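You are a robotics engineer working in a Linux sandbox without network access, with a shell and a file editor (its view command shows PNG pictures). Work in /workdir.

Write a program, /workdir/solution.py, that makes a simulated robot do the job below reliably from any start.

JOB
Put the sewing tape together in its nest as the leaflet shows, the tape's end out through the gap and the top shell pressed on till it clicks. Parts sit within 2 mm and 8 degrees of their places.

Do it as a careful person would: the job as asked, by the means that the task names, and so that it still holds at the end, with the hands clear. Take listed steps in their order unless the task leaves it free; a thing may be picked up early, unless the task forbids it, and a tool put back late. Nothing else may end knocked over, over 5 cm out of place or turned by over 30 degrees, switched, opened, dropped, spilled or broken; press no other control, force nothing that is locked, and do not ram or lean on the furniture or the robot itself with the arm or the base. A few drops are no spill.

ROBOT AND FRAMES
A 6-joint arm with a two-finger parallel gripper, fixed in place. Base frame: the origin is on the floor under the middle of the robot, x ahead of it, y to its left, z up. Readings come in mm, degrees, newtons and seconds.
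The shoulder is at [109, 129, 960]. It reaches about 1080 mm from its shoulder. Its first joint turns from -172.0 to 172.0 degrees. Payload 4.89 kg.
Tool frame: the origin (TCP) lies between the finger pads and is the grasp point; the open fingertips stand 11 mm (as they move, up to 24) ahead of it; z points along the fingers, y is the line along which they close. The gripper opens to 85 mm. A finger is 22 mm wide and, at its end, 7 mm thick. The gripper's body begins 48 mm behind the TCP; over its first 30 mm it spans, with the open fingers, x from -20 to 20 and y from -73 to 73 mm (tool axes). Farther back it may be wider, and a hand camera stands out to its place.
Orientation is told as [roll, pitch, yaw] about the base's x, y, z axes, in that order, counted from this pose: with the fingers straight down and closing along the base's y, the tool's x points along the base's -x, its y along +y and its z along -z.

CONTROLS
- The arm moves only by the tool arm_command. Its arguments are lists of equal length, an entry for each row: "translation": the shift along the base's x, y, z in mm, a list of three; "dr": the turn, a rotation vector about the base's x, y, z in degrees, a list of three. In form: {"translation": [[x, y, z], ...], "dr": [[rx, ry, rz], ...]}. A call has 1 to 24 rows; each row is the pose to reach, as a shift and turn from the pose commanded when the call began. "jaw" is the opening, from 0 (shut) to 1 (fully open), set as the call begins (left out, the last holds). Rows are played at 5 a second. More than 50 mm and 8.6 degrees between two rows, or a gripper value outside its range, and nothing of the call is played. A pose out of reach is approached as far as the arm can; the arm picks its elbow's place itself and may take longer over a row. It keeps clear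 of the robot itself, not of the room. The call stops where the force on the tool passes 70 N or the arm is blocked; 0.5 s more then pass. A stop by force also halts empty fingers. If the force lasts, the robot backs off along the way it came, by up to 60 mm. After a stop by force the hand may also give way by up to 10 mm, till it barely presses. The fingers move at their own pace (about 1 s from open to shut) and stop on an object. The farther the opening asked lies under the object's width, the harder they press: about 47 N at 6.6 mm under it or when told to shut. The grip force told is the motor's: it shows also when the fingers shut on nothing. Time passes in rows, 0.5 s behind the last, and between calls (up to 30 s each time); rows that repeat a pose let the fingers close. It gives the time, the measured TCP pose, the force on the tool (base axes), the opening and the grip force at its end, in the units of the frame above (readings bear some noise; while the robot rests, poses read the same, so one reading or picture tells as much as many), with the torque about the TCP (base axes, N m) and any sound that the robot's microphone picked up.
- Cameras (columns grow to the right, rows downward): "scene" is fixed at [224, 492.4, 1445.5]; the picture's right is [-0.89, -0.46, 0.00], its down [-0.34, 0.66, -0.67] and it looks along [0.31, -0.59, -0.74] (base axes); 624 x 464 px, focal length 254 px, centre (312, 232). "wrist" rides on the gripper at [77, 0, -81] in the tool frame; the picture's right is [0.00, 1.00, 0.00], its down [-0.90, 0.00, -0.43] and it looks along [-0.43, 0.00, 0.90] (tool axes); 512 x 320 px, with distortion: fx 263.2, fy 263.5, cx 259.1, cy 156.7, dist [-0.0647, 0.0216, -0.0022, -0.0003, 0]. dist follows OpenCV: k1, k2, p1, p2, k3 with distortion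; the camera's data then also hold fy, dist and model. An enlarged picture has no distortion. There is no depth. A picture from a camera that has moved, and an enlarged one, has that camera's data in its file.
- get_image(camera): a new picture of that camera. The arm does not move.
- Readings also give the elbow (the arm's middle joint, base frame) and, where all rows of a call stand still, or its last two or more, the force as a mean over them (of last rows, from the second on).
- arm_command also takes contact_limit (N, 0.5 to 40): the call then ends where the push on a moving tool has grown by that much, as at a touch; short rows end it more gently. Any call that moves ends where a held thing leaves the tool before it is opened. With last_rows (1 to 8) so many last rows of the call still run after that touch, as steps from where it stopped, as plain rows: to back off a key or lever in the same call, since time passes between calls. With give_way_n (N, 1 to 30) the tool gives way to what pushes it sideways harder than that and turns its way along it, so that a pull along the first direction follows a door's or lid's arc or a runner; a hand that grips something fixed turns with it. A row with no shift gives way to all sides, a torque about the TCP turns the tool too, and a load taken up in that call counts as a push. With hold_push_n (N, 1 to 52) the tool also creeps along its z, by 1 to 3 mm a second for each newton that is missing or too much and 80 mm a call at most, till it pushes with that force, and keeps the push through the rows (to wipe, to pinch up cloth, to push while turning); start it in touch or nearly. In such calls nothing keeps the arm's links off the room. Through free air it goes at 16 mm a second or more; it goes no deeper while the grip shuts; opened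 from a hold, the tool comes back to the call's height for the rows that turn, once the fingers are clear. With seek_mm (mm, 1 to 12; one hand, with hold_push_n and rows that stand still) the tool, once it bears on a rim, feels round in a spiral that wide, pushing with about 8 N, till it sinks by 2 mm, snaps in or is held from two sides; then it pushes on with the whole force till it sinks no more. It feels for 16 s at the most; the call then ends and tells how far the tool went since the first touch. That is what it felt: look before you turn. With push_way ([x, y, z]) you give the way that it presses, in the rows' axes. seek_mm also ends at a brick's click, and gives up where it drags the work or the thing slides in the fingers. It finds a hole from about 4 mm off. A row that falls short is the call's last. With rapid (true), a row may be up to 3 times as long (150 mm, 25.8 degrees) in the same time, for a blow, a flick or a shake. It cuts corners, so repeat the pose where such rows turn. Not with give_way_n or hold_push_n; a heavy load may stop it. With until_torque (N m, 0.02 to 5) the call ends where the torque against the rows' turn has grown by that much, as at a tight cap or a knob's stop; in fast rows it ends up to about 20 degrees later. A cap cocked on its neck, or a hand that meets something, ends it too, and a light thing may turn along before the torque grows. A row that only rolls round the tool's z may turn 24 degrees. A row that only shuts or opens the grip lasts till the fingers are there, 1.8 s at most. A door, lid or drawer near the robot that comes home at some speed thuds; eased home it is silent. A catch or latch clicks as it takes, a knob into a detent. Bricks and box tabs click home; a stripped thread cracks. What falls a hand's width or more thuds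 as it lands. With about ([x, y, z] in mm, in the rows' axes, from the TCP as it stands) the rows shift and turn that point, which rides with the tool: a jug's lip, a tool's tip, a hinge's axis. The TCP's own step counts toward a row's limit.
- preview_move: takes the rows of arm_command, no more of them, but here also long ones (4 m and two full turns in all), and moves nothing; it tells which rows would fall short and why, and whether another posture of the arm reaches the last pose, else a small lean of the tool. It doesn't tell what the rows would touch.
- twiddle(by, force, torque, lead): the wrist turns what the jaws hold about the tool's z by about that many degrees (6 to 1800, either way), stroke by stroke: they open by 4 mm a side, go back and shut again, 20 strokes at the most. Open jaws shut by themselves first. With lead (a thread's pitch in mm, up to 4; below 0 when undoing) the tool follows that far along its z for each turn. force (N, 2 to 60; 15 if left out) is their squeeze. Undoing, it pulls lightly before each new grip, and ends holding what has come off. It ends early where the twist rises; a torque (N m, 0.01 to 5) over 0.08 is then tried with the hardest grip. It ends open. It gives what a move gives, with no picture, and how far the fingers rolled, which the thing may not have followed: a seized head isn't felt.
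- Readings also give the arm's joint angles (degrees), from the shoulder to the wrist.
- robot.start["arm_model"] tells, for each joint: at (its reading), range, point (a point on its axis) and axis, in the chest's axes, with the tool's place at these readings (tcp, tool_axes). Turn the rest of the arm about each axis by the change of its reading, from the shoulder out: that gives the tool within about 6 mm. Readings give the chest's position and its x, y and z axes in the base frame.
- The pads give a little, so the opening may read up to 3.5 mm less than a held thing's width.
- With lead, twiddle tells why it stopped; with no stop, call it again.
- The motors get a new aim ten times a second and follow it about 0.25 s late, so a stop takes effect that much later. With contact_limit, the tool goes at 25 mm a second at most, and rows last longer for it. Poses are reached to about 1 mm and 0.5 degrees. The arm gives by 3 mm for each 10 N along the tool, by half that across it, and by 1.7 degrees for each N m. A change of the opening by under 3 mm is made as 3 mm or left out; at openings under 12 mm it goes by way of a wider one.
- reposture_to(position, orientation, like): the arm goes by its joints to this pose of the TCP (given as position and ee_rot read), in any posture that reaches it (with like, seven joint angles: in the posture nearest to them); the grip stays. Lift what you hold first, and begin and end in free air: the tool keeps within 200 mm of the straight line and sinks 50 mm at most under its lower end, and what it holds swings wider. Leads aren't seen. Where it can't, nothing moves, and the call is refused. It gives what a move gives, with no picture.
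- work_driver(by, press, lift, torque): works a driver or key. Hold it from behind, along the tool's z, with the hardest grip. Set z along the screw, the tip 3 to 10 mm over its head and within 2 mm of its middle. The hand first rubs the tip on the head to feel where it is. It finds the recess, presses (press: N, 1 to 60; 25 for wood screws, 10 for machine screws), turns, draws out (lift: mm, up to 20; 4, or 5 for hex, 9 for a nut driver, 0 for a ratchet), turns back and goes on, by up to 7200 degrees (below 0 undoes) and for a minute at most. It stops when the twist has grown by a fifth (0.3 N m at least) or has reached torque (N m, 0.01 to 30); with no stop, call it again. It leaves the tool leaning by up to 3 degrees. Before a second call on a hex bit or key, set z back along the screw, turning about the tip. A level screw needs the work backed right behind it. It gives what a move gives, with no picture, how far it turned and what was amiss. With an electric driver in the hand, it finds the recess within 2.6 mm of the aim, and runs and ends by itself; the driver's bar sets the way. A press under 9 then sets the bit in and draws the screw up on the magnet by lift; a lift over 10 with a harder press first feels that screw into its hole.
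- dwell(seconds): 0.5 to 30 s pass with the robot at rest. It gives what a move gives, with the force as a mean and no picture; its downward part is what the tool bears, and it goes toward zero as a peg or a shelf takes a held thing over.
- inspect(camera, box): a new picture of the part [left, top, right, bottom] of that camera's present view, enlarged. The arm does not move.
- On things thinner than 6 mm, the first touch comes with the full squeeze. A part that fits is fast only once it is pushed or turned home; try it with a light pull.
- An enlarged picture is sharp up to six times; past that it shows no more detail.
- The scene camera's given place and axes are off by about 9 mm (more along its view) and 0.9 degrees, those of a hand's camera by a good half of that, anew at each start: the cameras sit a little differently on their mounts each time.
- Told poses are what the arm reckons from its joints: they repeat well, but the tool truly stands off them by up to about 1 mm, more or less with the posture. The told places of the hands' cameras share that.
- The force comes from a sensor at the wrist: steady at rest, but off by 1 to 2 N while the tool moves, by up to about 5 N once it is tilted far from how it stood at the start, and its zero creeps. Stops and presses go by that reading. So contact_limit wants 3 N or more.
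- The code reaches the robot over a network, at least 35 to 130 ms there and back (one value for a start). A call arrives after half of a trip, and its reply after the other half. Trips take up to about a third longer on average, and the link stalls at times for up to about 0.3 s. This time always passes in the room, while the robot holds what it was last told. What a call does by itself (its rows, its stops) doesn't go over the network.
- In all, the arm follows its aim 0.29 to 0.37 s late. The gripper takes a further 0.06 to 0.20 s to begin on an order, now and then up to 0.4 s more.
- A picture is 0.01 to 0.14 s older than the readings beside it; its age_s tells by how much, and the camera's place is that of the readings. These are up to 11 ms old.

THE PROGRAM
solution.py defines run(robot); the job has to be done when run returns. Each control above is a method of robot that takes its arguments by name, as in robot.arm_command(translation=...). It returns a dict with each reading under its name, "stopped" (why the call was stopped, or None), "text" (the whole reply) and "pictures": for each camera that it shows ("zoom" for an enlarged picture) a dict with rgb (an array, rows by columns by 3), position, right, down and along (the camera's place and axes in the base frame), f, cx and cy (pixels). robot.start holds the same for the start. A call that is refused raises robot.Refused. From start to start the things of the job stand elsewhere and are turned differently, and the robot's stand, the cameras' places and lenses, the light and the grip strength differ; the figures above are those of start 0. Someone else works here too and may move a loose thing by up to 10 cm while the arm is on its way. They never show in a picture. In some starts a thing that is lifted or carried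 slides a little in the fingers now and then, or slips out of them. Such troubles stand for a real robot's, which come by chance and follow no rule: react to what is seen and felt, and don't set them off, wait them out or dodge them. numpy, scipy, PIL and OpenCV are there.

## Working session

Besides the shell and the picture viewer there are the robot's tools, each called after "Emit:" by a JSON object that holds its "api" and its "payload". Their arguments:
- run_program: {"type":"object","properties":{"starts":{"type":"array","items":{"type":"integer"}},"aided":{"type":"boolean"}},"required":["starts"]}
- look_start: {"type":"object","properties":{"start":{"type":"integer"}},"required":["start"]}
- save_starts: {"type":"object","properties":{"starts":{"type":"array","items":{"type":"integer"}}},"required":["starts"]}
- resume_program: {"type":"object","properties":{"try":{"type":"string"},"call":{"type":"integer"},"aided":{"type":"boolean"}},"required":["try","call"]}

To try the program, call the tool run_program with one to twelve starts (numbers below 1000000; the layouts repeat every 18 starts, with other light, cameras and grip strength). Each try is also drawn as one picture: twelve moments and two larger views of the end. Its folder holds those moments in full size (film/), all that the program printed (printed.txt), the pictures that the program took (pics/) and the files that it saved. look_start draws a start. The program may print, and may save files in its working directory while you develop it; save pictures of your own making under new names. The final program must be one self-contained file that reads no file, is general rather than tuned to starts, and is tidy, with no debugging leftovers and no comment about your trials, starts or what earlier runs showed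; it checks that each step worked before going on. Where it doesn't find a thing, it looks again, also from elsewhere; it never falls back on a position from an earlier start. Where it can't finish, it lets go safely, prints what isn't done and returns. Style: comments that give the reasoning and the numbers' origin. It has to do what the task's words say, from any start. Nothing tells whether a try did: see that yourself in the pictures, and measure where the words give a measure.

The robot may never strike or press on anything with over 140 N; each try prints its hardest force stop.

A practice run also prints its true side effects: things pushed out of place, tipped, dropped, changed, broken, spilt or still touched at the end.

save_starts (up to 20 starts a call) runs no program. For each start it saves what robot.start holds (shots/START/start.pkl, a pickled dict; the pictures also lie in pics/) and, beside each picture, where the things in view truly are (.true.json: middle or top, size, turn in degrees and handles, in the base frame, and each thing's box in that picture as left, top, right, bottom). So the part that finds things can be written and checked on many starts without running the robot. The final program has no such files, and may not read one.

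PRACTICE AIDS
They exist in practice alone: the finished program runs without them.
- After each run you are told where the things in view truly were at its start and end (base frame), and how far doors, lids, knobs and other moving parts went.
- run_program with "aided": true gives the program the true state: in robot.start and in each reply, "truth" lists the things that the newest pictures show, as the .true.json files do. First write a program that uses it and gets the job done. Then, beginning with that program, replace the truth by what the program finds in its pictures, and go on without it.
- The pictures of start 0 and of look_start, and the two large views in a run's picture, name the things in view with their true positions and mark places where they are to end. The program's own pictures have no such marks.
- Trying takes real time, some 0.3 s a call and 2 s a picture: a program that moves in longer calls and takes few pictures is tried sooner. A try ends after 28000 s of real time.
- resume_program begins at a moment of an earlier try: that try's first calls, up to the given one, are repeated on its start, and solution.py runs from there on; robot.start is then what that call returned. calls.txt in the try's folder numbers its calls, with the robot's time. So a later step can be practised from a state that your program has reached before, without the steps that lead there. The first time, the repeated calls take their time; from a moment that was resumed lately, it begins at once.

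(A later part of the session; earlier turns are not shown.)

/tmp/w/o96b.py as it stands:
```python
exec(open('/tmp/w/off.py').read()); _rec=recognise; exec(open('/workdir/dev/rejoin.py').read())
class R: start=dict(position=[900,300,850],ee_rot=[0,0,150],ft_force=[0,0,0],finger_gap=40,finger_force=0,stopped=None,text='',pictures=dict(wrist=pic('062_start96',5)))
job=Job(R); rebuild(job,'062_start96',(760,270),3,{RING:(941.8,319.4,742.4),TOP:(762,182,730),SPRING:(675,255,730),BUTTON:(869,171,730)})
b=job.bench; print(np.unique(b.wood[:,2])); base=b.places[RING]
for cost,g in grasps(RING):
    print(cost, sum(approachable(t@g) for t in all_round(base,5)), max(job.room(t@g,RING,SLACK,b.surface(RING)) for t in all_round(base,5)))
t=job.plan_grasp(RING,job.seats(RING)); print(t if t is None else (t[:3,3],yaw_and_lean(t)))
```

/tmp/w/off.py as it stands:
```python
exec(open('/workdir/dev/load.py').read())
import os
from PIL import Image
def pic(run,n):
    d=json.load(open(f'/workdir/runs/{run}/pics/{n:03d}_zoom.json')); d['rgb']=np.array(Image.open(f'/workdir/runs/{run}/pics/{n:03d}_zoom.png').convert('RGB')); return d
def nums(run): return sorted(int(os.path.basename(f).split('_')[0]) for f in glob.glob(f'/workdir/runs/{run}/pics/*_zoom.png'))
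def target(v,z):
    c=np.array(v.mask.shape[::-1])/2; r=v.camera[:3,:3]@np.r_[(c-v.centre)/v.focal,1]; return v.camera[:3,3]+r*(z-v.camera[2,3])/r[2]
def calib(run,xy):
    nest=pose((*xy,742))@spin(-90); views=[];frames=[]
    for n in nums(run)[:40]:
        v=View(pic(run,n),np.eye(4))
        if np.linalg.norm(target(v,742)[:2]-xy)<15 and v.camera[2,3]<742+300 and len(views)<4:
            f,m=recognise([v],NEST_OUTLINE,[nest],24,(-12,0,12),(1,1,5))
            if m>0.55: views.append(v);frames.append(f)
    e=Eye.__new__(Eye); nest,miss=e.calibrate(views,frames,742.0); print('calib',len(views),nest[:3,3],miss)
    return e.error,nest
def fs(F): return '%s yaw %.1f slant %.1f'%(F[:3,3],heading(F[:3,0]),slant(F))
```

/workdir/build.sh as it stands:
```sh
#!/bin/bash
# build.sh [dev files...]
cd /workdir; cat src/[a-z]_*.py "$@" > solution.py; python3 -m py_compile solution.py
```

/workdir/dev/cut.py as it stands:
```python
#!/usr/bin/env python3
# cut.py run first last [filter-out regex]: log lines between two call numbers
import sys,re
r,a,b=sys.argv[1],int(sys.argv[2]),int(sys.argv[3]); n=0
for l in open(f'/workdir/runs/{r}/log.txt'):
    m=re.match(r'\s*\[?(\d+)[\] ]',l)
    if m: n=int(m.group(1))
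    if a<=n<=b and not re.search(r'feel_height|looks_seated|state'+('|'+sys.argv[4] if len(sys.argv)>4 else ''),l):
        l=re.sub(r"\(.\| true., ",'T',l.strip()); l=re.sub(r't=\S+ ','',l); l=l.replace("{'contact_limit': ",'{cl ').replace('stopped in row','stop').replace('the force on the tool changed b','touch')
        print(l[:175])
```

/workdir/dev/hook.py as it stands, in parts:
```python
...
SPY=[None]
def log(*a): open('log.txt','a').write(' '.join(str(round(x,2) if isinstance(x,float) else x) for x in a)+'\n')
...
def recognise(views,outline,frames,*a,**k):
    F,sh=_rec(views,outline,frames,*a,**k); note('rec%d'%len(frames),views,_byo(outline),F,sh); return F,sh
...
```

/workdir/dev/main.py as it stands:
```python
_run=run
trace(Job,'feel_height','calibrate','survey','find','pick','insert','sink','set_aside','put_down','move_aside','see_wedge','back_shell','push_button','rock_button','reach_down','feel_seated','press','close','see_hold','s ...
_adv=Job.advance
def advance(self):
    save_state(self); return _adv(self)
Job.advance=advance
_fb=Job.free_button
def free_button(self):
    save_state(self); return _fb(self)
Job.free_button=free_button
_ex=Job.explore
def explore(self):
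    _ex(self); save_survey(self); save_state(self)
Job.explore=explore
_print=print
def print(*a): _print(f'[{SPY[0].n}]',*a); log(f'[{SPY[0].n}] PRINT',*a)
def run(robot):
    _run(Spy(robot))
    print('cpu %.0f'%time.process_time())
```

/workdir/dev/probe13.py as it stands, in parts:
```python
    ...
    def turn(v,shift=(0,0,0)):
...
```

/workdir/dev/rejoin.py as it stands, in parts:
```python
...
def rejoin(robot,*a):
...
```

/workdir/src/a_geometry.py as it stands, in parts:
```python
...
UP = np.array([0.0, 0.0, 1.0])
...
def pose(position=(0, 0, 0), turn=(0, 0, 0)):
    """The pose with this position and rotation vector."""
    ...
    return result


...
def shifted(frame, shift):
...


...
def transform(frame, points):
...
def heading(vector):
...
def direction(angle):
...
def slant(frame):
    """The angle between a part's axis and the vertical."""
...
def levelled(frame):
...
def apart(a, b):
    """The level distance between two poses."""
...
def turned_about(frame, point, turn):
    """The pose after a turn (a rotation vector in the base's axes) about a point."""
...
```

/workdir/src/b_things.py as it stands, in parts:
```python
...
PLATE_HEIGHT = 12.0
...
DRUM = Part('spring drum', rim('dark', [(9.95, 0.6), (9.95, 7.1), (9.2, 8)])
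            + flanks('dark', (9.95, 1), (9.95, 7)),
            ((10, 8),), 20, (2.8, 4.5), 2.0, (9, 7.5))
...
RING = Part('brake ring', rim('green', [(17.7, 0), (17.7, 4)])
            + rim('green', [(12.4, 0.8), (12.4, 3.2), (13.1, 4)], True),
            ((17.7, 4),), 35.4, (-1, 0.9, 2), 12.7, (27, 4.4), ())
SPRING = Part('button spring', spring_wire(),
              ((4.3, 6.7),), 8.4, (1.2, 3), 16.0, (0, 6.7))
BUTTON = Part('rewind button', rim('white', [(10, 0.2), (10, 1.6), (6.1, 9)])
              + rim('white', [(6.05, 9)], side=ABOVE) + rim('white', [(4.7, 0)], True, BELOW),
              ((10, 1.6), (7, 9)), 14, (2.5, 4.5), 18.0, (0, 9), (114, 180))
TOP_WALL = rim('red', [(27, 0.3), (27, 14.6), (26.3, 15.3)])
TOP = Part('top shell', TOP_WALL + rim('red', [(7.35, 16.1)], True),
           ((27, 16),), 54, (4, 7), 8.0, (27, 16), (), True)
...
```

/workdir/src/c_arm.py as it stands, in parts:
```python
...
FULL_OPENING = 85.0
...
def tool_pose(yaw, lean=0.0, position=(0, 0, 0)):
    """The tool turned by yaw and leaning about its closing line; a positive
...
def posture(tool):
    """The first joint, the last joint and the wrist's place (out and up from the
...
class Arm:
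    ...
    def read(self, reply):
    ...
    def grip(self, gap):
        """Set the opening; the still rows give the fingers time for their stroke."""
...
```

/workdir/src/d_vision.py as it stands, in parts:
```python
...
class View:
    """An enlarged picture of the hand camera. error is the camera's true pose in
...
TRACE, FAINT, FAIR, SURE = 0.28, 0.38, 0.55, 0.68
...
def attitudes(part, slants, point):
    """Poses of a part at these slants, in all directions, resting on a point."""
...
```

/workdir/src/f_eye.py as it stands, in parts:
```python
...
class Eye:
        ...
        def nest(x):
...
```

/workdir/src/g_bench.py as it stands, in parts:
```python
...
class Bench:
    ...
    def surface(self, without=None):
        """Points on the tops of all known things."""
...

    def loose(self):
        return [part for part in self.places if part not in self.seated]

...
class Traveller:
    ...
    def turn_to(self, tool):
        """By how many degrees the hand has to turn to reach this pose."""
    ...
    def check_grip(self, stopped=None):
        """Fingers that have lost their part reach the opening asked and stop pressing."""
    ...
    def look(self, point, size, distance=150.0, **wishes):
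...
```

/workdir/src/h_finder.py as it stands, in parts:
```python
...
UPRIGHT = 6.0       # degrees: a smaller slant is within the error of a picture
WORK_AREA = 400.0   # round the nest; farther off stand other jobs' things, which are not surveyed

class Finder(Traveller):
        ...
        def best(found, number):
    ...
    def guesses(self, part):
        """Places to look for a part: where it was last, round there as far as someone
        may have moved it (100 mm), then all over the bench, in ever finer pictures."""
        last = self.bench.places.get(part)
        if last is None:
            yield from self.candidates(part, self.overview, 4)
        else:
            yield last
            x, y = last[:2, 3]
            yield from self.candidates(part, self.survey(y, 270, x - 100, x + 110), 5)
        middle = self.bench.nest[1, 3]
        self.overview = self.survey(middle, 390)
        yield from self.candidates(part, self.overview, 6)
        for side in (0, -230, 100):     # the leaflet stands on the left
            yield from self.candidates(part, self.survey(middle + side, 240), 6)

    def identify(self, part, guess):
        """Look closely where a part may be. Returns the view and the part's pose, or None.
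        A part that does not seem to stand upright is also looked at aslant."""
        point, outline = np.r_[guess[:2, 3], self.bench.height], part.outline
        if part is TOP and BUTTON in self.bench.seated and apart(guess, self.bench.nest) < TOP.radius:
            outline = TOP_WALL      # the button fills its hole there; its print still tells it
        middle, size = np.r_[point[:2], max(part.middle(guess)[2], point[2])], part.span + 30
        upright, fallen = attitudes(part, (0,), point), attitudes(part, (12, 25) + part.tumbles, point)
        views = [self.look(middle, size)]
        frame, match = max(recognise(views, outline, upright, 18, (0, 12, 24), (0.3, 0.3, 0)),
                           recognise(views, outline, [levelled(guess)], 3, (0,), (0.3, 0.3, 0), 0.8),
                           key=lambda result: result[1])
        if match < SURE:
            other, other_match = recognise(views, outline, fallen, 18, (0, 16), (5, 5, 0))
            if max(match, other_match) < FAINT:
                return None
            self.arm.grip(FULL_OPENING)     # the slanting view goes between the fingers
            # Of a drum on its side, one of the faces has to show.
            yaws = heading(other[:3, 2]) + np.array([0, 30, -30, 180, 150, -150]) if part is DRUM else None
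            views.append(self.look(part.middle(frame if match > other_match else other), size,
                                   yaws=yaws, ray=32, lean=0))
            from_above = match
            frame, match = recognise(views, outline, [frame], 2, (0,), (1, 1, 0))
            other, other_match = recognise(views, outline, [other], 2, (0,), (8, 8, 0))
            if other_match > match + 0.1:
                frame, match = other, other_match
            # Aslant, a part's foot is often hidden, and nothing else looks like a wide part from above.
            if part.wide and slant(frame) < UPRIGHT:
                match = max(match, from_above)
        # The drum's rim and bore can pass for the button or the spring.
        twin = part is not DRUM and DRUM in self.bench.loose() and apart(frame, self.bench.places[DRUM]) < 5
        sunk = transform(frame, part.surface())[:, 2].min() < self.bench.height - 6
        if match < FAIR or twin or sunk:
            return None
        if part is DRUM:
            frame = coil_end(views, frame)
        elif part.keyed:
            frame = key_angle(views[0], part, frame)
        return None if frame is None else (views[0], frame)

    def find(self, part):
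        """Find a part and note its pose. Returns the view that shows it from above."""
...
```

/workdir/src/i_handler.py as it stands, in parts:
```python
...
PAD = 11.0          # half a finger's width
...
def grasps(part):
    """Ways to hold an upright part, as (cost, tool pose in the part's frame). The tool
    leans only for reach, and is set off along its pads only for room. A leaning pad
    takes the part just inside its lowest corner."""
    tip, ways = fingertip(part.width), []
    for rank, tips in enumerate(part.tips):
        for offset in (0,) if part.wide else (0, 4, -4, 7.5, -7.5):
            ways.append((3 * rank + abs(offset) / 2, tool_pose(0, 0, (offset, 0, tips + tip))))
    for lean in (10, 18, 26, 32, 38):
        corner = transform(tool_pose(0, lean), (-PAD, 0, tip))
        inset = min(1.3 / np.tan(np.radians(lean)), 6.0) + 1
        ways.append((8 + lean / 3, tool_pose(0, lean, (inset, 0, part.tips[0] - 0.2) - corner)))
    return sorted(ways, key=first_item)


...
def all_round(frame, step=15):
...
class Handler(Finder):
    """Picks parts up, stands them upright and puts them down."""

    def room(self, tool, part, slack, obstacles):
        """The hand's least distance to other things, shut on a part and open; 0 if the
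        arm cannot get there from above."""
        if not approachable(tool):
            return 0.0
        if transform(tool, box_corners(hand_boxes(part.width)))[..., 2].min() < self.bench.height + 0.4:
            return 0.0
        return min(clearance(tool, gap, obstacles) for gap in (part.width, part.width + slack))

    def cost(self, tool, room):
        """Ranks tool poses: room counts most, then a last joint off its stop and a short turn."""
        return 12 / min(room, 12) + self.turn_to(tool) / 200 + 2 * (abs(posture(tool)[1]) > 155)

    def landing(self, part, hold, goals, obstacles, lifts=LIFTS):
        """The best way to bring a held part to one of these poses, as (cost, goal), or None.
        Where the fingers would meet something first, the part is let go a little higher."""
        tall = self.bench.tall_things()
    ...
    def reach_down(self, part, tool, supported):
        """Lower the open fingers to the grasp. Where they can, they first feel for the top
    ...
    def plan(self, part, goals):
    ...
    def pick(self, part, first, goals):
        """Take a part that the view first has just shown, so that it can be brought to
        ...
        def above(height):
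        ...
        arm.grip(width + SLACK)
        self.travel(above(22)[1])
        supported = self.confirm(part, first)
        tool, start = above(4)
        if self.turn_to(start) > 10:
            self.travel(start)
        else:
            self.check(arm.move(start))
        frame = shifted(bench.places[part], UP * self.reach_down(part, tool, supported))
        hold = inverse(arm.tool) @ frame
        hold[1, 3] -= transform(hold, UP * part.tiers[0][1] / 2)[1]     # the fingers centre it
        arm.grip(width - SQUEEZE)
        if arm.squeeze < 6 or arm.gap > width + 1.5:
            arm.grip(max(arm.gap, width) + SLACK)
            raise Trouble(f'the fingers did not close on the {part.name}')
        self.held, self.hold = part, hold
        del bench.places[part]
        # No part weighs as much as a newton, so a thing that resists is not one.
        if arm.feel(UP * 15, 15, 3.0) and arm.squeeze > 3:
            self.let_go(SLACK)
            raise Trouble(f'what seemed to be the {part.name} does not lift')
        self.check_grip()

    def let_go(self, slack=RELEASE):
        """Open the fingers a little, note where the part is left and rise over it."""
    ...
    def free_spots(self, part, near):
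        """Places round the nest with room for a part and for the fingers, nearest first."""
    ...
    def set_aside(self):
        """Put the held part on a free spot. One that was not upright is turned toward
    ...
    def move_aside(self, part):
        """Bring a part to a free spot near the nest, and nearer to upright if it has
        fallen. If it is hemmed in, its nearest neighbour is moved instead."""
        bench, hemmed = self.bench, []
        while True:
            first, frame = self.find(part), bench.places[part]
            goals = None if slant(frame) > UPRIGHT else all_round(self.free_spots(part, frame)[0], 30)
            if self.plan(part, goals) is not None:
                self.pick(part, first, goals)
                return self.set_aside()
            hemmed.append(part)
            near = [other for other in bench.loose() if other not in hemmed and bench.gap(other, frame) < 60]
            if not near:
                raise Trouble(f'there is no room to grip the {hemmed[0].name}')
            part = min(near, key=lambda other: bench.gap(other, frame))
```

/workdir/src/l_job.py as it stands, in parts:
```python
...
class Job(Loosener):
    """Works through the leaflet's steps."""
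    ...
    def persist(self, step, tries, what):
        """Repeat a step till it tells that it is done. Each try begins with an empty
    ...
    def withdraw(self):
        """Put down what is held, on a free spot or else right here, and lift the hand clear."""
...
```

```bash
cd /workdir && cp -r src src_backup_062 && python3 - <<'E'
def sub(p,old,new):
    s=open(p).read(); assert s.count(old)==1,(p,old); open(p,'w').write(s.replace(old,new))
sub('src/i_handler.py',"""    for lean in (10, 18, 26, 32, 38):
        corner = transform(tool_pose(0, lean), (-PAD, 0, tip))
        inset = min(1.3 / np.tan(np.radians(lean)), 6.0) + 1
        ways.append((8 + lean / 3, tool_pose(0, lean, (inset, 0, part.tips[0] - 0.2) - corner)))
""","""        for lean in (10, 18, 26, 32, 38):
            corner = transform(tool_pose(0, lean), (-PAD, 0, tip))
            inset = min(1.3 / np.tan(np.radians(lean)), 6.0) + 1
            ways.append((6 * rank + 8 + lean / 3, tool_pose(0, lean, (inset, 0, tips - 0.2) - corner)))
""")
sub('src/i_handler.py',"""            first, frame = self.find(part), bench.places[part]
            goals = None if slant(frame) > UPRIGHT else all_round(self.free_spots(part, frame)[0], 30)
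            if self.plan(part, goals) is not None:
                self.pick(part, first, goals)
                return self.set_aside()
""","""            first, frame = self.find(part), bench.places[part]
            spot = all_round(self.free_spots(part, frame)[0], 30)
            # A part that is only cocked can also be taken as if upright. That suits a narrow one best.
            ways = [spot] * (slant(frame) < COCKED) + [None] * (slant(frame) > UPRIGHT)
            for goals in reversed(ways) if part.wide else ways:
                if self.plan(part, goals) is not None:
                    self.pick(part, first, goals)
                    return self.set_aside()
""")
sub('src/h_finder.py',"""WORK_AREA =""","""COCKED = 25.0       # degrees: the most that a part slants by when it has caught in its seat
WORK_AREA =""")
sub('src/h_finder.py',"""            yield last
            x, y = last[:2, 3]
""","""            x, y = last[:2, 3]
            yield last
            if self.bench.at_seat(part, last):      # it may have fallen over there
                yield pose((x, y, self.bench.height))
""")
s=open('src/h_finder.py').read()
a=s.index('    def identify('); b=s.index('        # The drum\'s rim and bore')
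s=s[:a]+'''    def identify(self, part, guess):
        """Look closely where a part may be. Returns the view and the part's pose, or None.
        A part that does not seem to stand upright is also looked at aslant. One that was left
        in its seat can only be cocked; less of it has to show, as its height is felt next."""
        bench, outline, level = self.bench, part.outline, levelled(guess)
        in_nest, at_seat = apart(guess, bench.nest) < TOP.radius, bench.at_seat(part, guess)
        if part is TOP and BUTTON in bench.seated and in_nest:
            outline = TOP_WALL      # the button fills its hole there; its print still tells it
        point = np.r_[guess[:2, 3], bench.height + PLATE_HEIGHT * in_nest]
        middle, size = np.r_[point[:2], max(part.middle(guess)[2], point[2])], part.span + 30
        upright, fallen = attitudes(part, (0,), point), attitudes(part, (12, 25) + part.tumbles, point)
        cocked = [turned_about(level, middle, angle * direction(yaw))
                  for angle in (6, 12, 18) for yaw in range(0, 360, 15)]
        views = [self.look(middle, size)]
        frame, match = max(recognise(views, outline, upright, 18, (0, 12, 24), (0.3, 0.3, 0)),
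                           recognise(views, outline, [level], 3, (0,), (0.3, 0.3, 0), 0.8),
                           key=lambda result: result[1])
        if match < SURE:
            other, other_match = (recognise(views, outline, cocked, 3, (0,), (5, 5, 0), 2.4) if at_seat
                                  else recognise(views, outline, fallen, 18, (0, 16), (5, 5, 0)))
            if max(match, other_match) < (TRACE if at_seat else FAINT):
                return None
            self.arm.grip(FULL_OPENING)     # the slanting view goes between the fingers
            # Of a drum on its side, one of the faces has to show.
            yaws = heading(other[:3, 2]) + np.array([0, 30, -30, 180, 150, -150]) if part is DRUM else None
            views.append(self.look(part.middle(frame if match > other_match else other), size,
                                   yaws=yaws, ray=32, lean=0))
            from_above = match
            frame, match = recognise(views, outline, [frame], 2, (0,), (1, 1, 0))
            other, other_match = recognise(views, outline, [other], 2, (0,), (8, 8, 0))
            if other_match > match + 0.1:
                frame, match = other, other_match
            # Aslant, a part's foot is often hidden, and nothing else looks like a wide part from above.
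            if part.wide and slant(frame) < UPRIGHT:
                match = max(match, from_above)
'''+s[b:]
s=s.replace('''        twin = part is not DRUM and DRUM in self.bench.loose() and apart(frame, self.bench.places[DRUM]) < 5
        sunk = transform(frame, part.surface())[:, 2].min() < self.bench.height - 6
        if match < FAIR or twin or sunk:
''','''        twin = part is not DRUM and DRUM in bench.loose() and apart(frame, bench.places[DRUM]) < 5
        sunk = transform(frame, part.surface())[:, 2].min() < bench.height - 6
        if match < (FAINT if at_seat and bench.at_seat(part, frame) else FAIR) or twin or sunk:
''')
open('src/h_finder.py','w').write(s)
sub('src/g_bench.py',"""    def loose(self):""",'''    def at_seat(self, part, frame):
        """Whether a pose is as near to the part's seat as the hand lets go of it."""
        return np.linalg.norm(frame[:3, 3] - self.nest[:3, 3] - UP * part.seat) < 4.5

    def loose(self):''')
E
grep -n -A3 "^def slant" src/a_geometry.py
cat > /tmp/w/t102.py <<'E'
def run(robot):
    if robot.start['position'][1] < 240: job=rejoin(robot,'062_start102',(810.5,170),5,{TOP:(716,76,730),BUTTON:(810,170,760)})
    else: job=rejoin(robot,'062_start96',(760,270),3,{RING:(941.8,319.4,730),TOP:(762,182,730),SPRING:(675,255,730),BUTTON:(869,171,730)})
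    job.persist(job.advance,16,'x'); print('done'); job.withdraw()
E
./build.sh dev/hook.py dev/rejoin.py /tmp/w/t102.py; python3 /tmp/w/o96b.py | tail -19; python3 - <<'E'
exec(open('/tmp/w/off.py').read())
run='062_start96'
for n in nums(run):
    v=View(pic(run,n),np.eye(4)); p=target(v,742)
    if 200<n<420 and np.linalg.norm(p[:2]-(942,319))<12: print(n,p, end='; ')
E
```

```text
78:def slant(frame):
79-    """The angle between a part's axis and the vertical."""
80-    return np.degrees(np.arccos(np.clip(frame[2, 2], -1, 1)))
81-
0.0 0 0.0
3.0 0 0.0
6.0 0 0.0
11.333333333333334 17 0.0
14.0 23 0.1322687981363515
16.666666666666664 25 0.2740485644339685
17.333333333333332 17 62.08843688636937
18.666666666666664 25 0.21205634238501148
20.0 23 73.18938494575094
20.666666666666664 25 0.14774078667304025
22.666666666666664 25 74.96317424911668
23.333333333333332 17 62.49126180338674
24.666666666666664 25 75.66872597273573
26.0 23 73.24734794377616
26.666666666666664 25 76.76709939125229
28.666666666666664 25 75.06148244299169
30.666666666666664 25 75.79535389624752
32.666666666666664 25 76.91889919833551
(array([941.65, 319.49, 767.76]), array([150.,  -0.,  10.,   0.]))
259 [943.48 320.64 742.  ]; 262 [946.05 319.04 742.  ]; 265 [945.85 319.36 742.  ]; 268 [945.54 319.07 742.  ]; 281 [945.71 318.15 742.  ]; 284 [945.46 317.72 742.  ]; 287 [945.45 317.72 742.  ]; 290 [945.35 317.44 742.  ]; 296 [940.46 321.79 742.  ]; 299 [940.66 323.31 742.  ]; 302 [940.67 323.31 742.  ]; 305 [940.95 323.   742.  ]; 308 [940.52 323.13 742.  ]; 321 [940.65 322.68 742.  ]; 324 [940.66 322.68 742.  ]; 327 [940.65 322.68 742.  ]; 330 [940.65 322.68 742.  ]; 334 [940.51 323.09 742.  ]; 337 [940.35 323.19 742.  ]; 340 [940.35 323.44 742.  ]; 343 [940.34 323.44 742.  ]; 356 [940.7 323.  742. ];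 359 [940.7  322.75 742.  ]; 362 [940.42 322.78 742.  ]; 365 [940.42 322.78 742.  ]; 368 [940.7  322.75 742.  ]; 371 [940.42 322.78 742.  ]; 374 [940.48 323.23 742.  ]; 377 [940.76 323.23 742.  ]; 390 [940.53 323.26 742.  ]; 393 [940.53 323.26 742.  ]; 396 [940.53 323.26 742.  ]; 399 [940.53 323.26 742.  ]; 402 [940.77 322.76 742.  ]; 406 [940.53 323.14 742.  ]; 409 [940.53 323.42 742.  ]; 412 [940.59 322.73 742.  ]; 
```

Emit:
{"api": "resume_program", "payload": {"try": "062_start102", "call": 318, "aided": true}}

```text
start 102: the program crashed; ended at 573 s after 16 calls; force stops 0; side effects: none; picture: runs/064_start102/film.png
truly, at the start (base frame, mm): lower tape shell middle [940.0, 103.0, 740.0], turned 0.0 degrees; spring drum middle [647.0, 93.0, 734.0], turned 87.0 degrees; tape spool middle [616.0, 230.0, 737.0], turned -90.0 degrees; brake ring middle [1019.0, 248.0, 751.0], turned 8.0 degrees; rewind button middle [1014.0, 108.0, 735.0], turned -88.0 degrees; top tape shell middle [716.0, 76.0, 738.0], turned -159.0 degrees
truly, at the end (base frame, mm): lower tape shell middle [811.0, 173.0, 752.0], turned 0.0 degrees; tape spool middle [810.0, 162.0, 751.0], turned 3.0 degrees; brake ring middle [810.0, 170.0, 757.0], turned 9.0 degrees; rewind button middle [809.0, 171.0, 765.0], turned 48.0 degrees; top tape shell middle [716.0, 76.0, 738.0], turned -159.0 degrees; small parts board middle [998.0, 217.0, 741.0], turned 8.0 degrees; sewing tape leaflet middle [772.0, 456.0, 863.0], turned 3.0 degrees; press ram middle [1227.0, 227.0, 797.0], turned 0.0 degrees; tooling rack middle [1255.0, 164.0, 752.0], turned 0.0 degrees; return spring middle [1255.0, 104.0, 755.0], turned 0.0 degrees
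Traceback (most recent call last):
  File "solution.py", line 2068, in run
    job.persist(job.advance,16,'x'); print('done'); job.withdraw()
    ~~~~~~~~~~~^^^^^^^^^^^^^^^^^^^^
  File "solution.py", line 1871, in persist
    if step():
       ~~~~^^
  File "solution.py", line 1908, in advance
    self.move_aside(part)
    ~~~~~~~~~~~~~~~^^^^^^
  File "solution.py", line 1569, in move_aside
    ways = [spot] * (slant(frame) < COCKED) + [None] * (slant(frame) > UPRIGHT)
           ~~~~~~~^~~~~~~~~~~~~~~~~~~~~~~~~
TypeError: can't multiply sequence by non-int of type 'numpy.bool'
```

```bash
cd /workdir && sed -i 's/    return np.degrees(np.arccos(np.clip(frame\[2, 2\], -1, 1)))/    return float(np.degrees(np.arccos(np.clip(frame[2, 2], -1, 1))))/' src/a_geometry.py && ./build.sh dev/hook.py dev/rejoin.py /tmp/w/t102.py; grep -E "^25[0-9] " runs/062_start96/calls.txt | tr '\n' ';'
```

```text
250 432.1 s dwell;251 432.2 s inspect;252 434.3 s arm_command;253 435.4 s dwell;254 435.5 s inspect;255 438.1 s arm_command;256 444.1 s arm_command;257 449.2 s arm_command;258 450.3 s dwell;259 450.4 s inspect;
```

Emit:
{"api": "resume_program", "payload": {"try": "062_start102", "call": 318, "aided": true}}

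```text
start 102: the program ran to its end; ended at 736 s after 105 calls; force stops 0; side effects: none; picture: runs/065_start102/film.png
truly, at the start (base frame, mm): lower tape shell middle [940.0, 103.0, 740.0], turned 0.0 degrees; spring drum middle [647.0, 93.0, 734.0], turned 87.0 degrees; tape spool middle [616.0, 230.0, 737.0], turned -90.0 degrees; brake ring middle [1019.0, 248.0, 751.0], turned 8.0 degrees; rewind button middle [1014.0, 108.0, 735.0], turned -88.0 degrees; top tape shell middle [716.0, 76.0, 738.0], turned -159.0 degrees
truly, at the end (base frame, mm): lower tape shell middle [810.0, 174.0, 752.0], turned 1.0 degrees; tape spool middle [811.0, 162.0, 751.0], turned 3.0 degrees; rewind button middle [810.0, 170.0, 765.0], turned -19.0 degrees; top tape shell middle [810.0, 170.0, 757.0], turned -1.0 degrees; small parts board middle [998.0, 217.0, 741.0], turned 8.0 degrees; sewing tape leaflet middle [772.0, 456.0, 863.0], turned 3.0 degrees; press ram middle [1227.0, 227.0, 797.0], turned 0.0 degrees
done
```

Emit:
{"api": "resume_program", "payload": {"try": "062_start96", "call": 262, "aided": true}}

```text
start 96: the program crashed; ended at 698 s after 182 calls; force stops 0; side effects: tp rack is still touched; picture: runs/066_start96/film.png
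truly, at the start (base frame, mm): lower tape shell middle [573.0, 120.0, 740.0], turned 97.0 degrees; spring drum middle [593.0, 321.0, 734.0], turned 99.0 degrees; tape spool middle [574.0, 256.0, 737.0], turned 116.0 degrees; brake ring middle [974.0, 332.0, 751.0], turned -12.0 degrees; button spring middle [675.0, 255.0, 733.0], turned 166.0 degrees; rewind button middle [869.0, 171.0, 735.0], turned 26.0 degrees; top tape shell middle [762.0, 182.0, 738.0], turned -102.0 degrees; sewing tape leaflet middle [730.0, 535.0, 863.0], turned -10.0 degrees
truly, at the end (base frame, mm): lower tape shell middle [760.0, 273.0, 752.0], turned 0.0 degrees; tape spool middle [760.0, 262.0, 751.0], turned -1.0 degrees; brake ring middle [942.0, 319.0, 744.0], turned -8.0 degrees; top tape shell middle [762.0, 182.0, 738.0], turned -102.0 degrees; small parts board middle [944.0, 309.0, 741.0], turned -12.0 degrees; press ram middle [1177.0, 327.0, 797.0], turned 0.0 degrees; tooling rack middle [1205.0, 265.0, 752.0], turned 0.0 degrees; sewing tape leaflet middle [730.0, 535.0, 863.0], turned -10.0 degrees; die shoe middle [1310.0, 176.0, 735.0], turned 0.0 degrees
the fingers met something beside the brake ring; trying again
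the fingers met something beside the brake ring; trying again
the fingers met something beside the brake ring; trying again
the fingers met something beside the brake ring; trying again
the fingers met something beside the brake ring; trying again
the fingers met something beside the brake ring; trying again
the fingers met something beside the brake ring; trying again
the fingers met something beside the brake ring; trying again
the fingers met something beside the brake ring; trying again
the fingers met something beside the brake ring; trying again
the fingers met something beside the brake ring; trying again
the fingers met something beside the brake ring; trying again
the fingers met something beside the brake ring; trying again
the fingers met something beside the brake ring; trying again
the fingers met something beside the brake ring; trying again
the fingers met something beside the brake ring; trying again
Traceback (most recent call last):
  File "solution.py", line 2068, in run
    job.persist(job.advance,16,'x'); print('done'); job.withdraw()
    ~~~~~~~~~~~^^^^^^^^^^^^^^^^^^^^
  File "solution.py", line 1875, in persist
    raise GiveUp(f'{what} did not work')
<run_path>.GiveUp: x did not work
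```

```bash
cd /workdir && python3 dev/cut.py 066_start96 0 26 | cut -c1-170; python3 dev/cut.py 066_start96 178 190 | cut -c1-170; python3 dev/sum.py 065
```

```text
3 rows=4  -> [940.2, 263.4, 818.4] [0.3, 11.4, -89.8] F=[1.6, 0.2, 0.2] gap=41.7 g=0.1
[5] #1 rec1 brake ring [941.67 319.35 742.09] yaw -0.0 slant 0.1 match 0.92 T[942.0, 319.0, 744.0], [742.0, 746.0], -8.0, 0)
[5] #2 rec1 brake ring [941.95 317.96 730.91] yaw 0.0 slant 0.0 match 0.15 T[942.0, 319.0, 744.0], [742.0, 746.0], -8.0, 0)
6 rows=4 {'jaw': 0.487} -> [940.2, 263.3, 818.4] [0.3, 11.4, -89.8] F=[1.4, 0.2, 0.4] gap=41.7 g=0.0
7 rows=5  -> [941.8, 319.2, 791.7] [0.0, 9.7, -105.1] F=[1.3, 0.3, 0.2] gap=41.7 g=0.1
[9] #3 confirm brake ring [941.63 319.31 742.33] yaw -0.0 slant 0.0 match 0.72 T[942.0, 319.0, 744.0], [742.0, 746.0], -8.0, 0)
[9] #4 confirm brake ring [941.55 319.19 741.93] yaw 0.0 slant 0.3 match 0.75 T[942.0, 319.0, 744.0], [742.0, 746.0], -8.0, 0)
10 rows=2  -> [941.7, 319.2, 773.3] [0.0, 9.7, -105.1] F=[1.6, -0.1, 0.9] gap=41.7 g=0.0
11 rows=8 {cl 3.5} -> [942.0, 319.2, 772.9] [0.1, 9.7, -105.1] F=[0.6, 0.0, 1.6] gap=41.7 g=0.1 stop 4: touchy
12 rows=6  -> [925.6, 265.0, 796.2] [0.0, 11.3, -105.2] F=[1.9, 0.5, 0.3] gap=41.7 g=0.0
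[14] #5 rec1 brake ring [941.76 319.08 742.49] yaw -0.0 slant 0.1 match 0.90 T[942.0, 319.0, 744.0], [742.0, 746.0], -8.0, 0)
[14] #6 rec1 brake ring [941.76 319.07 742.54] yaw -0.0 slant 0.1 match 0.90 T[942.0, 319.0, 744.0], [742.0, 746.0], -8.0, 0)
15 rows=4 {'jaw': 0.487} -> [925.6, 265.1, 796.1] [0.0, 11.3, -105.2] F=[1.6, 0.4, 0.3] gap=41.7 g=0.0
16 rows=5  -> [941.8, 319.3, 792.1] [-0.1, 10.2, -104.7] F=[0.8, 0.1, 0.3] gap=41.7 g=0.1
[18] #7 confirm brake ring [941.67 319.17 741.65] yaw -0.0 slant 0.0 match 0.62 T[942.0, 319.0, 744.0], [742.0, 746.0], -8.0, 0)
[18] #8 confirm brake ring [941.54 319.37 741.71] yaw -0.0 slant 0.4 match 0.76 T[942.0, 319.0, 744.0], [742.0, 746.0], -8.0, 0)
19 rows=2  -> [941.6, 318.9, 773.7] [-0.1, 10.2, -104.7] F=[1.1, 0.6, 0.7] gap=41.7 g=0.1
20 rows=8 {cl 3.5} -> [941.9, 319.3, 772.7] [0.0, 10.3, -104.7] F=[0.7, -0.4, 1.2] gap=41.7 g=0.0 stop 4: touchy
21 rows=6  -> [926.2, 265.6, 796.4] [0.0, 11.4, -104.8] F=[1.1, 0.6, 0.2] gap=41.7 g=0.0
[23] #9 rec1 brake ring [941.87 319.3  742.45] yaw -0.0 slant 0.1 match 0.94 T[942.0, 319.0, 744.0], [742.0, 746.0], -8.0, 0)
[23] #10 rec1 brake ring [941.87 319.29 742.49] yaw -0.0 slant 0.1 match 0.94 T[942.0, 319.0, 744.0], [742.0, 746.0], -8.0, 0)
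24 rows=4 {'jaw': 0.487} -> [926.1, 265.8, 795.7] [0.0, 11.4, -104.8] F=[1.2, 0.6, -0.1] gap=41.7 g=0.1
25 rows=5  -> [941.9, 318.9, 792.4] [0.0, 10.2, -104.8] F=[1.8, 0.3, 0.5] gap=41.7 g=0.0
178 rows=5  -> [941.8, 319.0, 792.3] [0.1, 9.9, -104.7] F=[1.6, 0.2, 0.9] gap=41.7 g=0.1
[180] #87 confirm brake ring [941.75 319.25 742.37] yaw -0.0 slant 0.0 match 0.65 T[942.0, 319.0, 744.0], [742.0, 746.0], -8.0, 0)
[180] #88 confirm brake ring [941.58 319.17 741.85] yaw 0.0 slant 0.3 match 0.75 T[942.0, 319.0, 744.0], [742.0, 746.0], -8.0, 0)
181 rows=2  -> [942.0, 319.0, 773.9] [0.1, 10.0, -104.7] F=[1.4, 0.4, 1.1] gap=41.7 g=0.1
182 rows=9 {cl 3.5} -> [942.1, 318.9, 772.8] [0.1, 10.0, -104.7] F=[1.2, -0.1, 1.5] gap=41.7 g=0.0 stop 5: touchy
065_start102 cf0.71 hold0.72 hold0.89 st0.89 cf0.42 hold0.79 hold0.82 st0.96 st0.82
```

View /workdir/runs/066_start96/film.png

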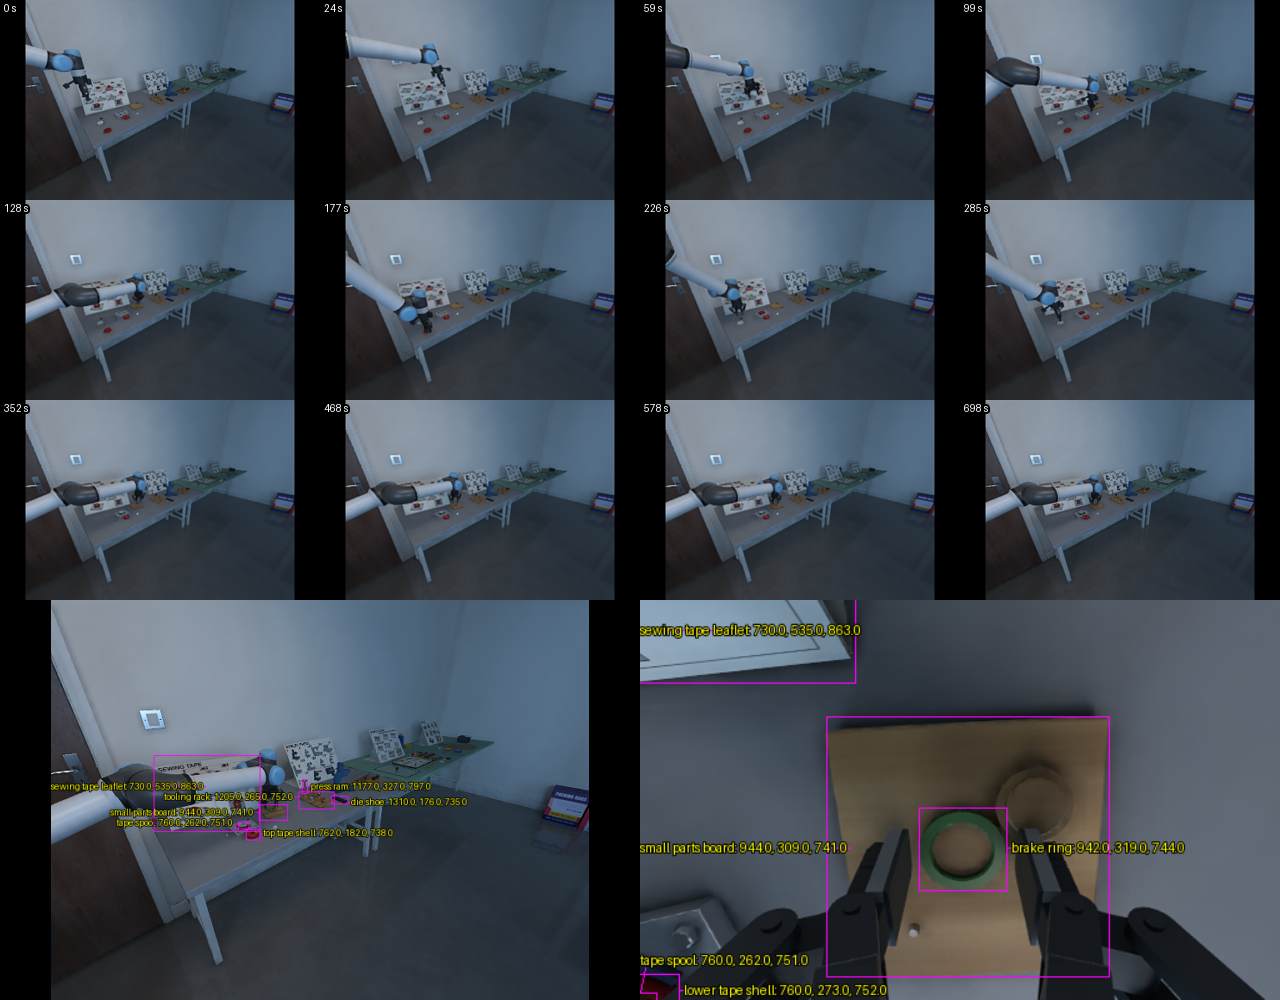

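```bash
cd /workdir && python3 - <<'E'
def sub(p,old,new):
    s=open(p).read(); assert s.count(old)==1,(p,old); open(p,'w').write(s.replace(old,new))
sub('src/i_handler.py','''    """Picks parts up, stands them upright and puts them down."""

''','''    """Picks parts up, stands them upright and puts them down."""

    def __init__(self, robot):
        super().__init__(robot)
        self.failed = []    # the grips that were tried since the last good one

''')
sub('src/i_handler.py','''        """Ranks tool poses: room counts most, then a last joint off its stop and a short turn."""
        return 12 / min(room, 12) + self.turn_to(tool) / 200 + 2 * (abs(posture(tool)[1]) > 155)
''','''        """Ranks tool poses: room counts most, then a last joint off its stop and a short turn.
        Where a grip has failed, something unseen may be in the way, so another line is better."""
        repeats = sum((tool[:3, 1] @ other[:3, 1]) ** 4 for other in self.failed if apart(tool, other) < 20)
        at_stop = abs(posture(tool)[1]) > 155
        return 12 / min(room, 12) + self.turn_to(tool) / 200 + 2 * at_stop + 8 * repeats
''')
sub('src/i_handler.py','''        frame = shifted(bench.places[part], UP * self.reach_down(part, tool, supported))
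''','''        self.failed.append(tool)
        frame = shifted(bench.places[part], UP * self.reach_down(part, tool, supported))
''')
sub('src/i_handler.py','''does not lift')
        self.check_grip()
''','''does not lift')
        self.check_grip()
        self.failed.clear()
''')
E
./build.sh dev/hook.py dev/rejoin.py /tmp/w/t102.py; cat src/k_wedge.py | head -30
```

```text
# ---------------------------------------------------------------- a button that sticks in the top shell

WEDGED_HEIGHT = 11.5    # of such a button's foot; about level with the nest's plate
FREE = TOP.radius + BUTTON.radius
# The plate's edges behind which a gap in the nest leaves room for the button: direction and distance.
OPEN_EDGES = {0: PLATE_SIZE[0] / 2, 90: PLATE_SIZE[1] / 2, -90: PLATE_SIZE[1] / 2}


class Loosener(Fitter):
    """The button may be found jammed in the top shell's rim, its flange through the wall.
    The shell is then backed against the nest's plate and the button worked out onto it."""

    def see_wedge(self):
        """Find the top shell; tells whether the button sticks in it, and notes where."""
        bench = self.bench
        self.find(TOP)
        level = pose(np.r_[bench.places[TOP][:2, 3], bench.height + WEDGED_HEIGHT])
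        view = self.eye.zoom(level[:3, 3], 2 * (FREE + 12))
        shifts = level_shifts(FREE + 3, 0.8)
        # The shell's white print must not pass for the cap, so places that are mostly red are left out.
        redness = sample(view.channel('red', 2 * view.scale(level[:3, 3])),
                         view.project(BUTTON.middle(level) + shifts))
        shifts = shifts[(np.hypot(*shifts.T[:2]) < FREE + 3) & ~(redness > 0.15)]
        frame, score = search([view], BUTTON_CAP, [level], shifts, 0.8)
        frame, share = fit([view], BUTTON_CAP, frame, (1, 1, 0.3, 3, 3, 0))
        if score < FAINT or share < TRACE:
            return False
        bench.places[BUTTON] = pose(frame[:3, 3])
```

Emit:
{"api": "resume_program", "payload": {"try": "062_start96", "call": 262, "aided": true}}

```text
start 96: the program ran to its end; ended at 756 s after 163 calls; force stops 0; side effects: none; picture: runs/067_start96/film.png
truly, at the start (base frame, mm): lower tape shell middle [573.0, 120.0, 740.0], turned 97.0 degrees; spring drum middle [593.0, 321.0, 734.0], turned 99.0 degrees; tape spool middle [574.0, 256.0, 737.0], turned 116.0 degrees; brake ring middle [974.0, 332.0, 751.0], turned -12.0 degrees; button spring middle [675.0, 255.0, 733.0], turned 166.0 degrees; rewind button middle [869.0, 171.0, 735.0], turned 26.0 degrees; top tape shell middle [762.0, 182.0, 738.0], turned -102.0 degrees; sewing tape leaflet middle [730.0, 535.0, 863.0], turned -10.0 degrees
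truly, at the end (base frame, mm): lower tape shell middle [760.0, 273.0, 752.0], turned 1.0 degrees; tape spool middle [760.0, 262.0, 751.0], turned 0.0 degrees; rewind button middle [760.0, 269.0, 765.0], turned 87.0 degrees; top tape shell middle [760.0, 269.0, 757.0], turned 1.0 degrees; small parts board middle [944.0, 309.0, 741.0], turned -12.0 degrees; sewing tape leaflet middle [730.0, 535.0, 863.0], turned -10.0 degrees; press ram middle [1177.0, 327.0, 797.0], turned 0.0 degrees
the fingers met something beside the brake ring; trying again
the fingers met something beside the brake ring; trying again
done
```

```bash
cd /workdir && python3 dev/cut.py 067_start96 8 48 | grep -E "cl 3.5|jaw|hold|stack" | cut -c1-150 | head -14; cat > dev/t_drop.py <<'E'


# ======== development: drop parts at random points of the carry ========
_rng=np.random.default_rng(); _dropped=set(); _travel=Job.travel
def travel(self,goal):
    import sys
    if self.held and sys._getframe(1).f_code.co_name=='insert' and self.held not in _dropped:
        _dropped.add(self.held)
        if _rng.random()<0.75:
            play=self.arm.play
            def cut(poses,**k):
                self.arm.play=play
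                n=int(len(poses)*_rng.random()**1.3)
                if n: play(poses[:n],**k)
                log(f'[{SPY[0].n}] DROP {self.held.name}',(self.arm.tool@self.hold)[:3,3])
                self.arm.grip(self.held.width+4)
            self.arm.play=cut
    return _travel(self,goal)
Job.travel=travel
E
./build.sh dev/hook.py dev/t_drop.py dev/main.py
```

```text
11 rows=8 {cl 3.5} -> [941.3, 319.2, 772.9] [0.0, 9.8, -105.0] F=[0.5, -0.2, 0.9] gap=41.7 g=0.0 stop 4: touchy
15 rows=4 {'jaw': 0.487} -> [925.5, 265.6, 796.0] [0.2, 11.4, -105.0] F=[1.6, 0.1, 0.2] gap=41.7 g=0.0
21 rows=9 {cl 3.5} -> [941.7, 319.8, 772.2] [-0.2, 10.1, 155.0] F=[0.6, 0.1, 1.8] gap=41.7 g=0.1 stop 5: touchy
25 rows=4 {'jaw': 0.487} -> [891.1, 343.7, 796.0] [0.1, 11.4, 155.0] F=[0.9, 0.0, 0.2] gap=41.7 g=0.0
32 rows=9 {cl 3.5} -> [941.9, 318.6, 766.0] [-0.1, 10.0, -139.8] F=[1.7, 0.0, 1.7] gap=41.7 g=0.0 stop 9: touchy
34 rows=4 {'jaw': 0.369} -> [941.9, 318.2, 767.1] [-0.1, 10.0, -139.8] F=[1.4, 0.0, 0.4] gap=36.1 g=21.7
[38] #13 see_hold brake ring [723.27 239.31 771.17] yaw -0.0 slant 0.0 match 0.94 T[723.0, 239.0, 774.0], [771.0, 776.0], -8.0, 0)
[38] #14 see_hold brake ring [723.5  239.49 771.73] yaw -0.0 slant 0.6 match 0.95 T[723.0, 239.0, 774.0], [771.0, 776.0], -8.0, 0)
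[40] #15 see_stack lower shell [760.31 269.39 742.  ] yaw -90.2 slant 0.0 match 0.89 T[760.0, 273.0, 752.0], [742.0, 763.0], 0.0, 0)
[40] #16 see_stack spool [760.63 269.32 744.07] yaw -90.2 slant 1.6 match 0.68 T[760.0, 262.0, 751.0], [744.0, 758.0], -1.0, 0)
42 rows=17 {cl 3.5} -> [759.7, 269.2, 779.7] [-0.1, 10.0, -140.3] F=[1.1, 0.1, 2.7] gap=36.1 g=21.9
43 rows=4 {'jaw': 0.466} -> [759.9, 269.2, 778.4] [-0.1, 10.0, -140.3] F=[1.1, 0.4, 1.1] gap=40.0 g=0.0
```

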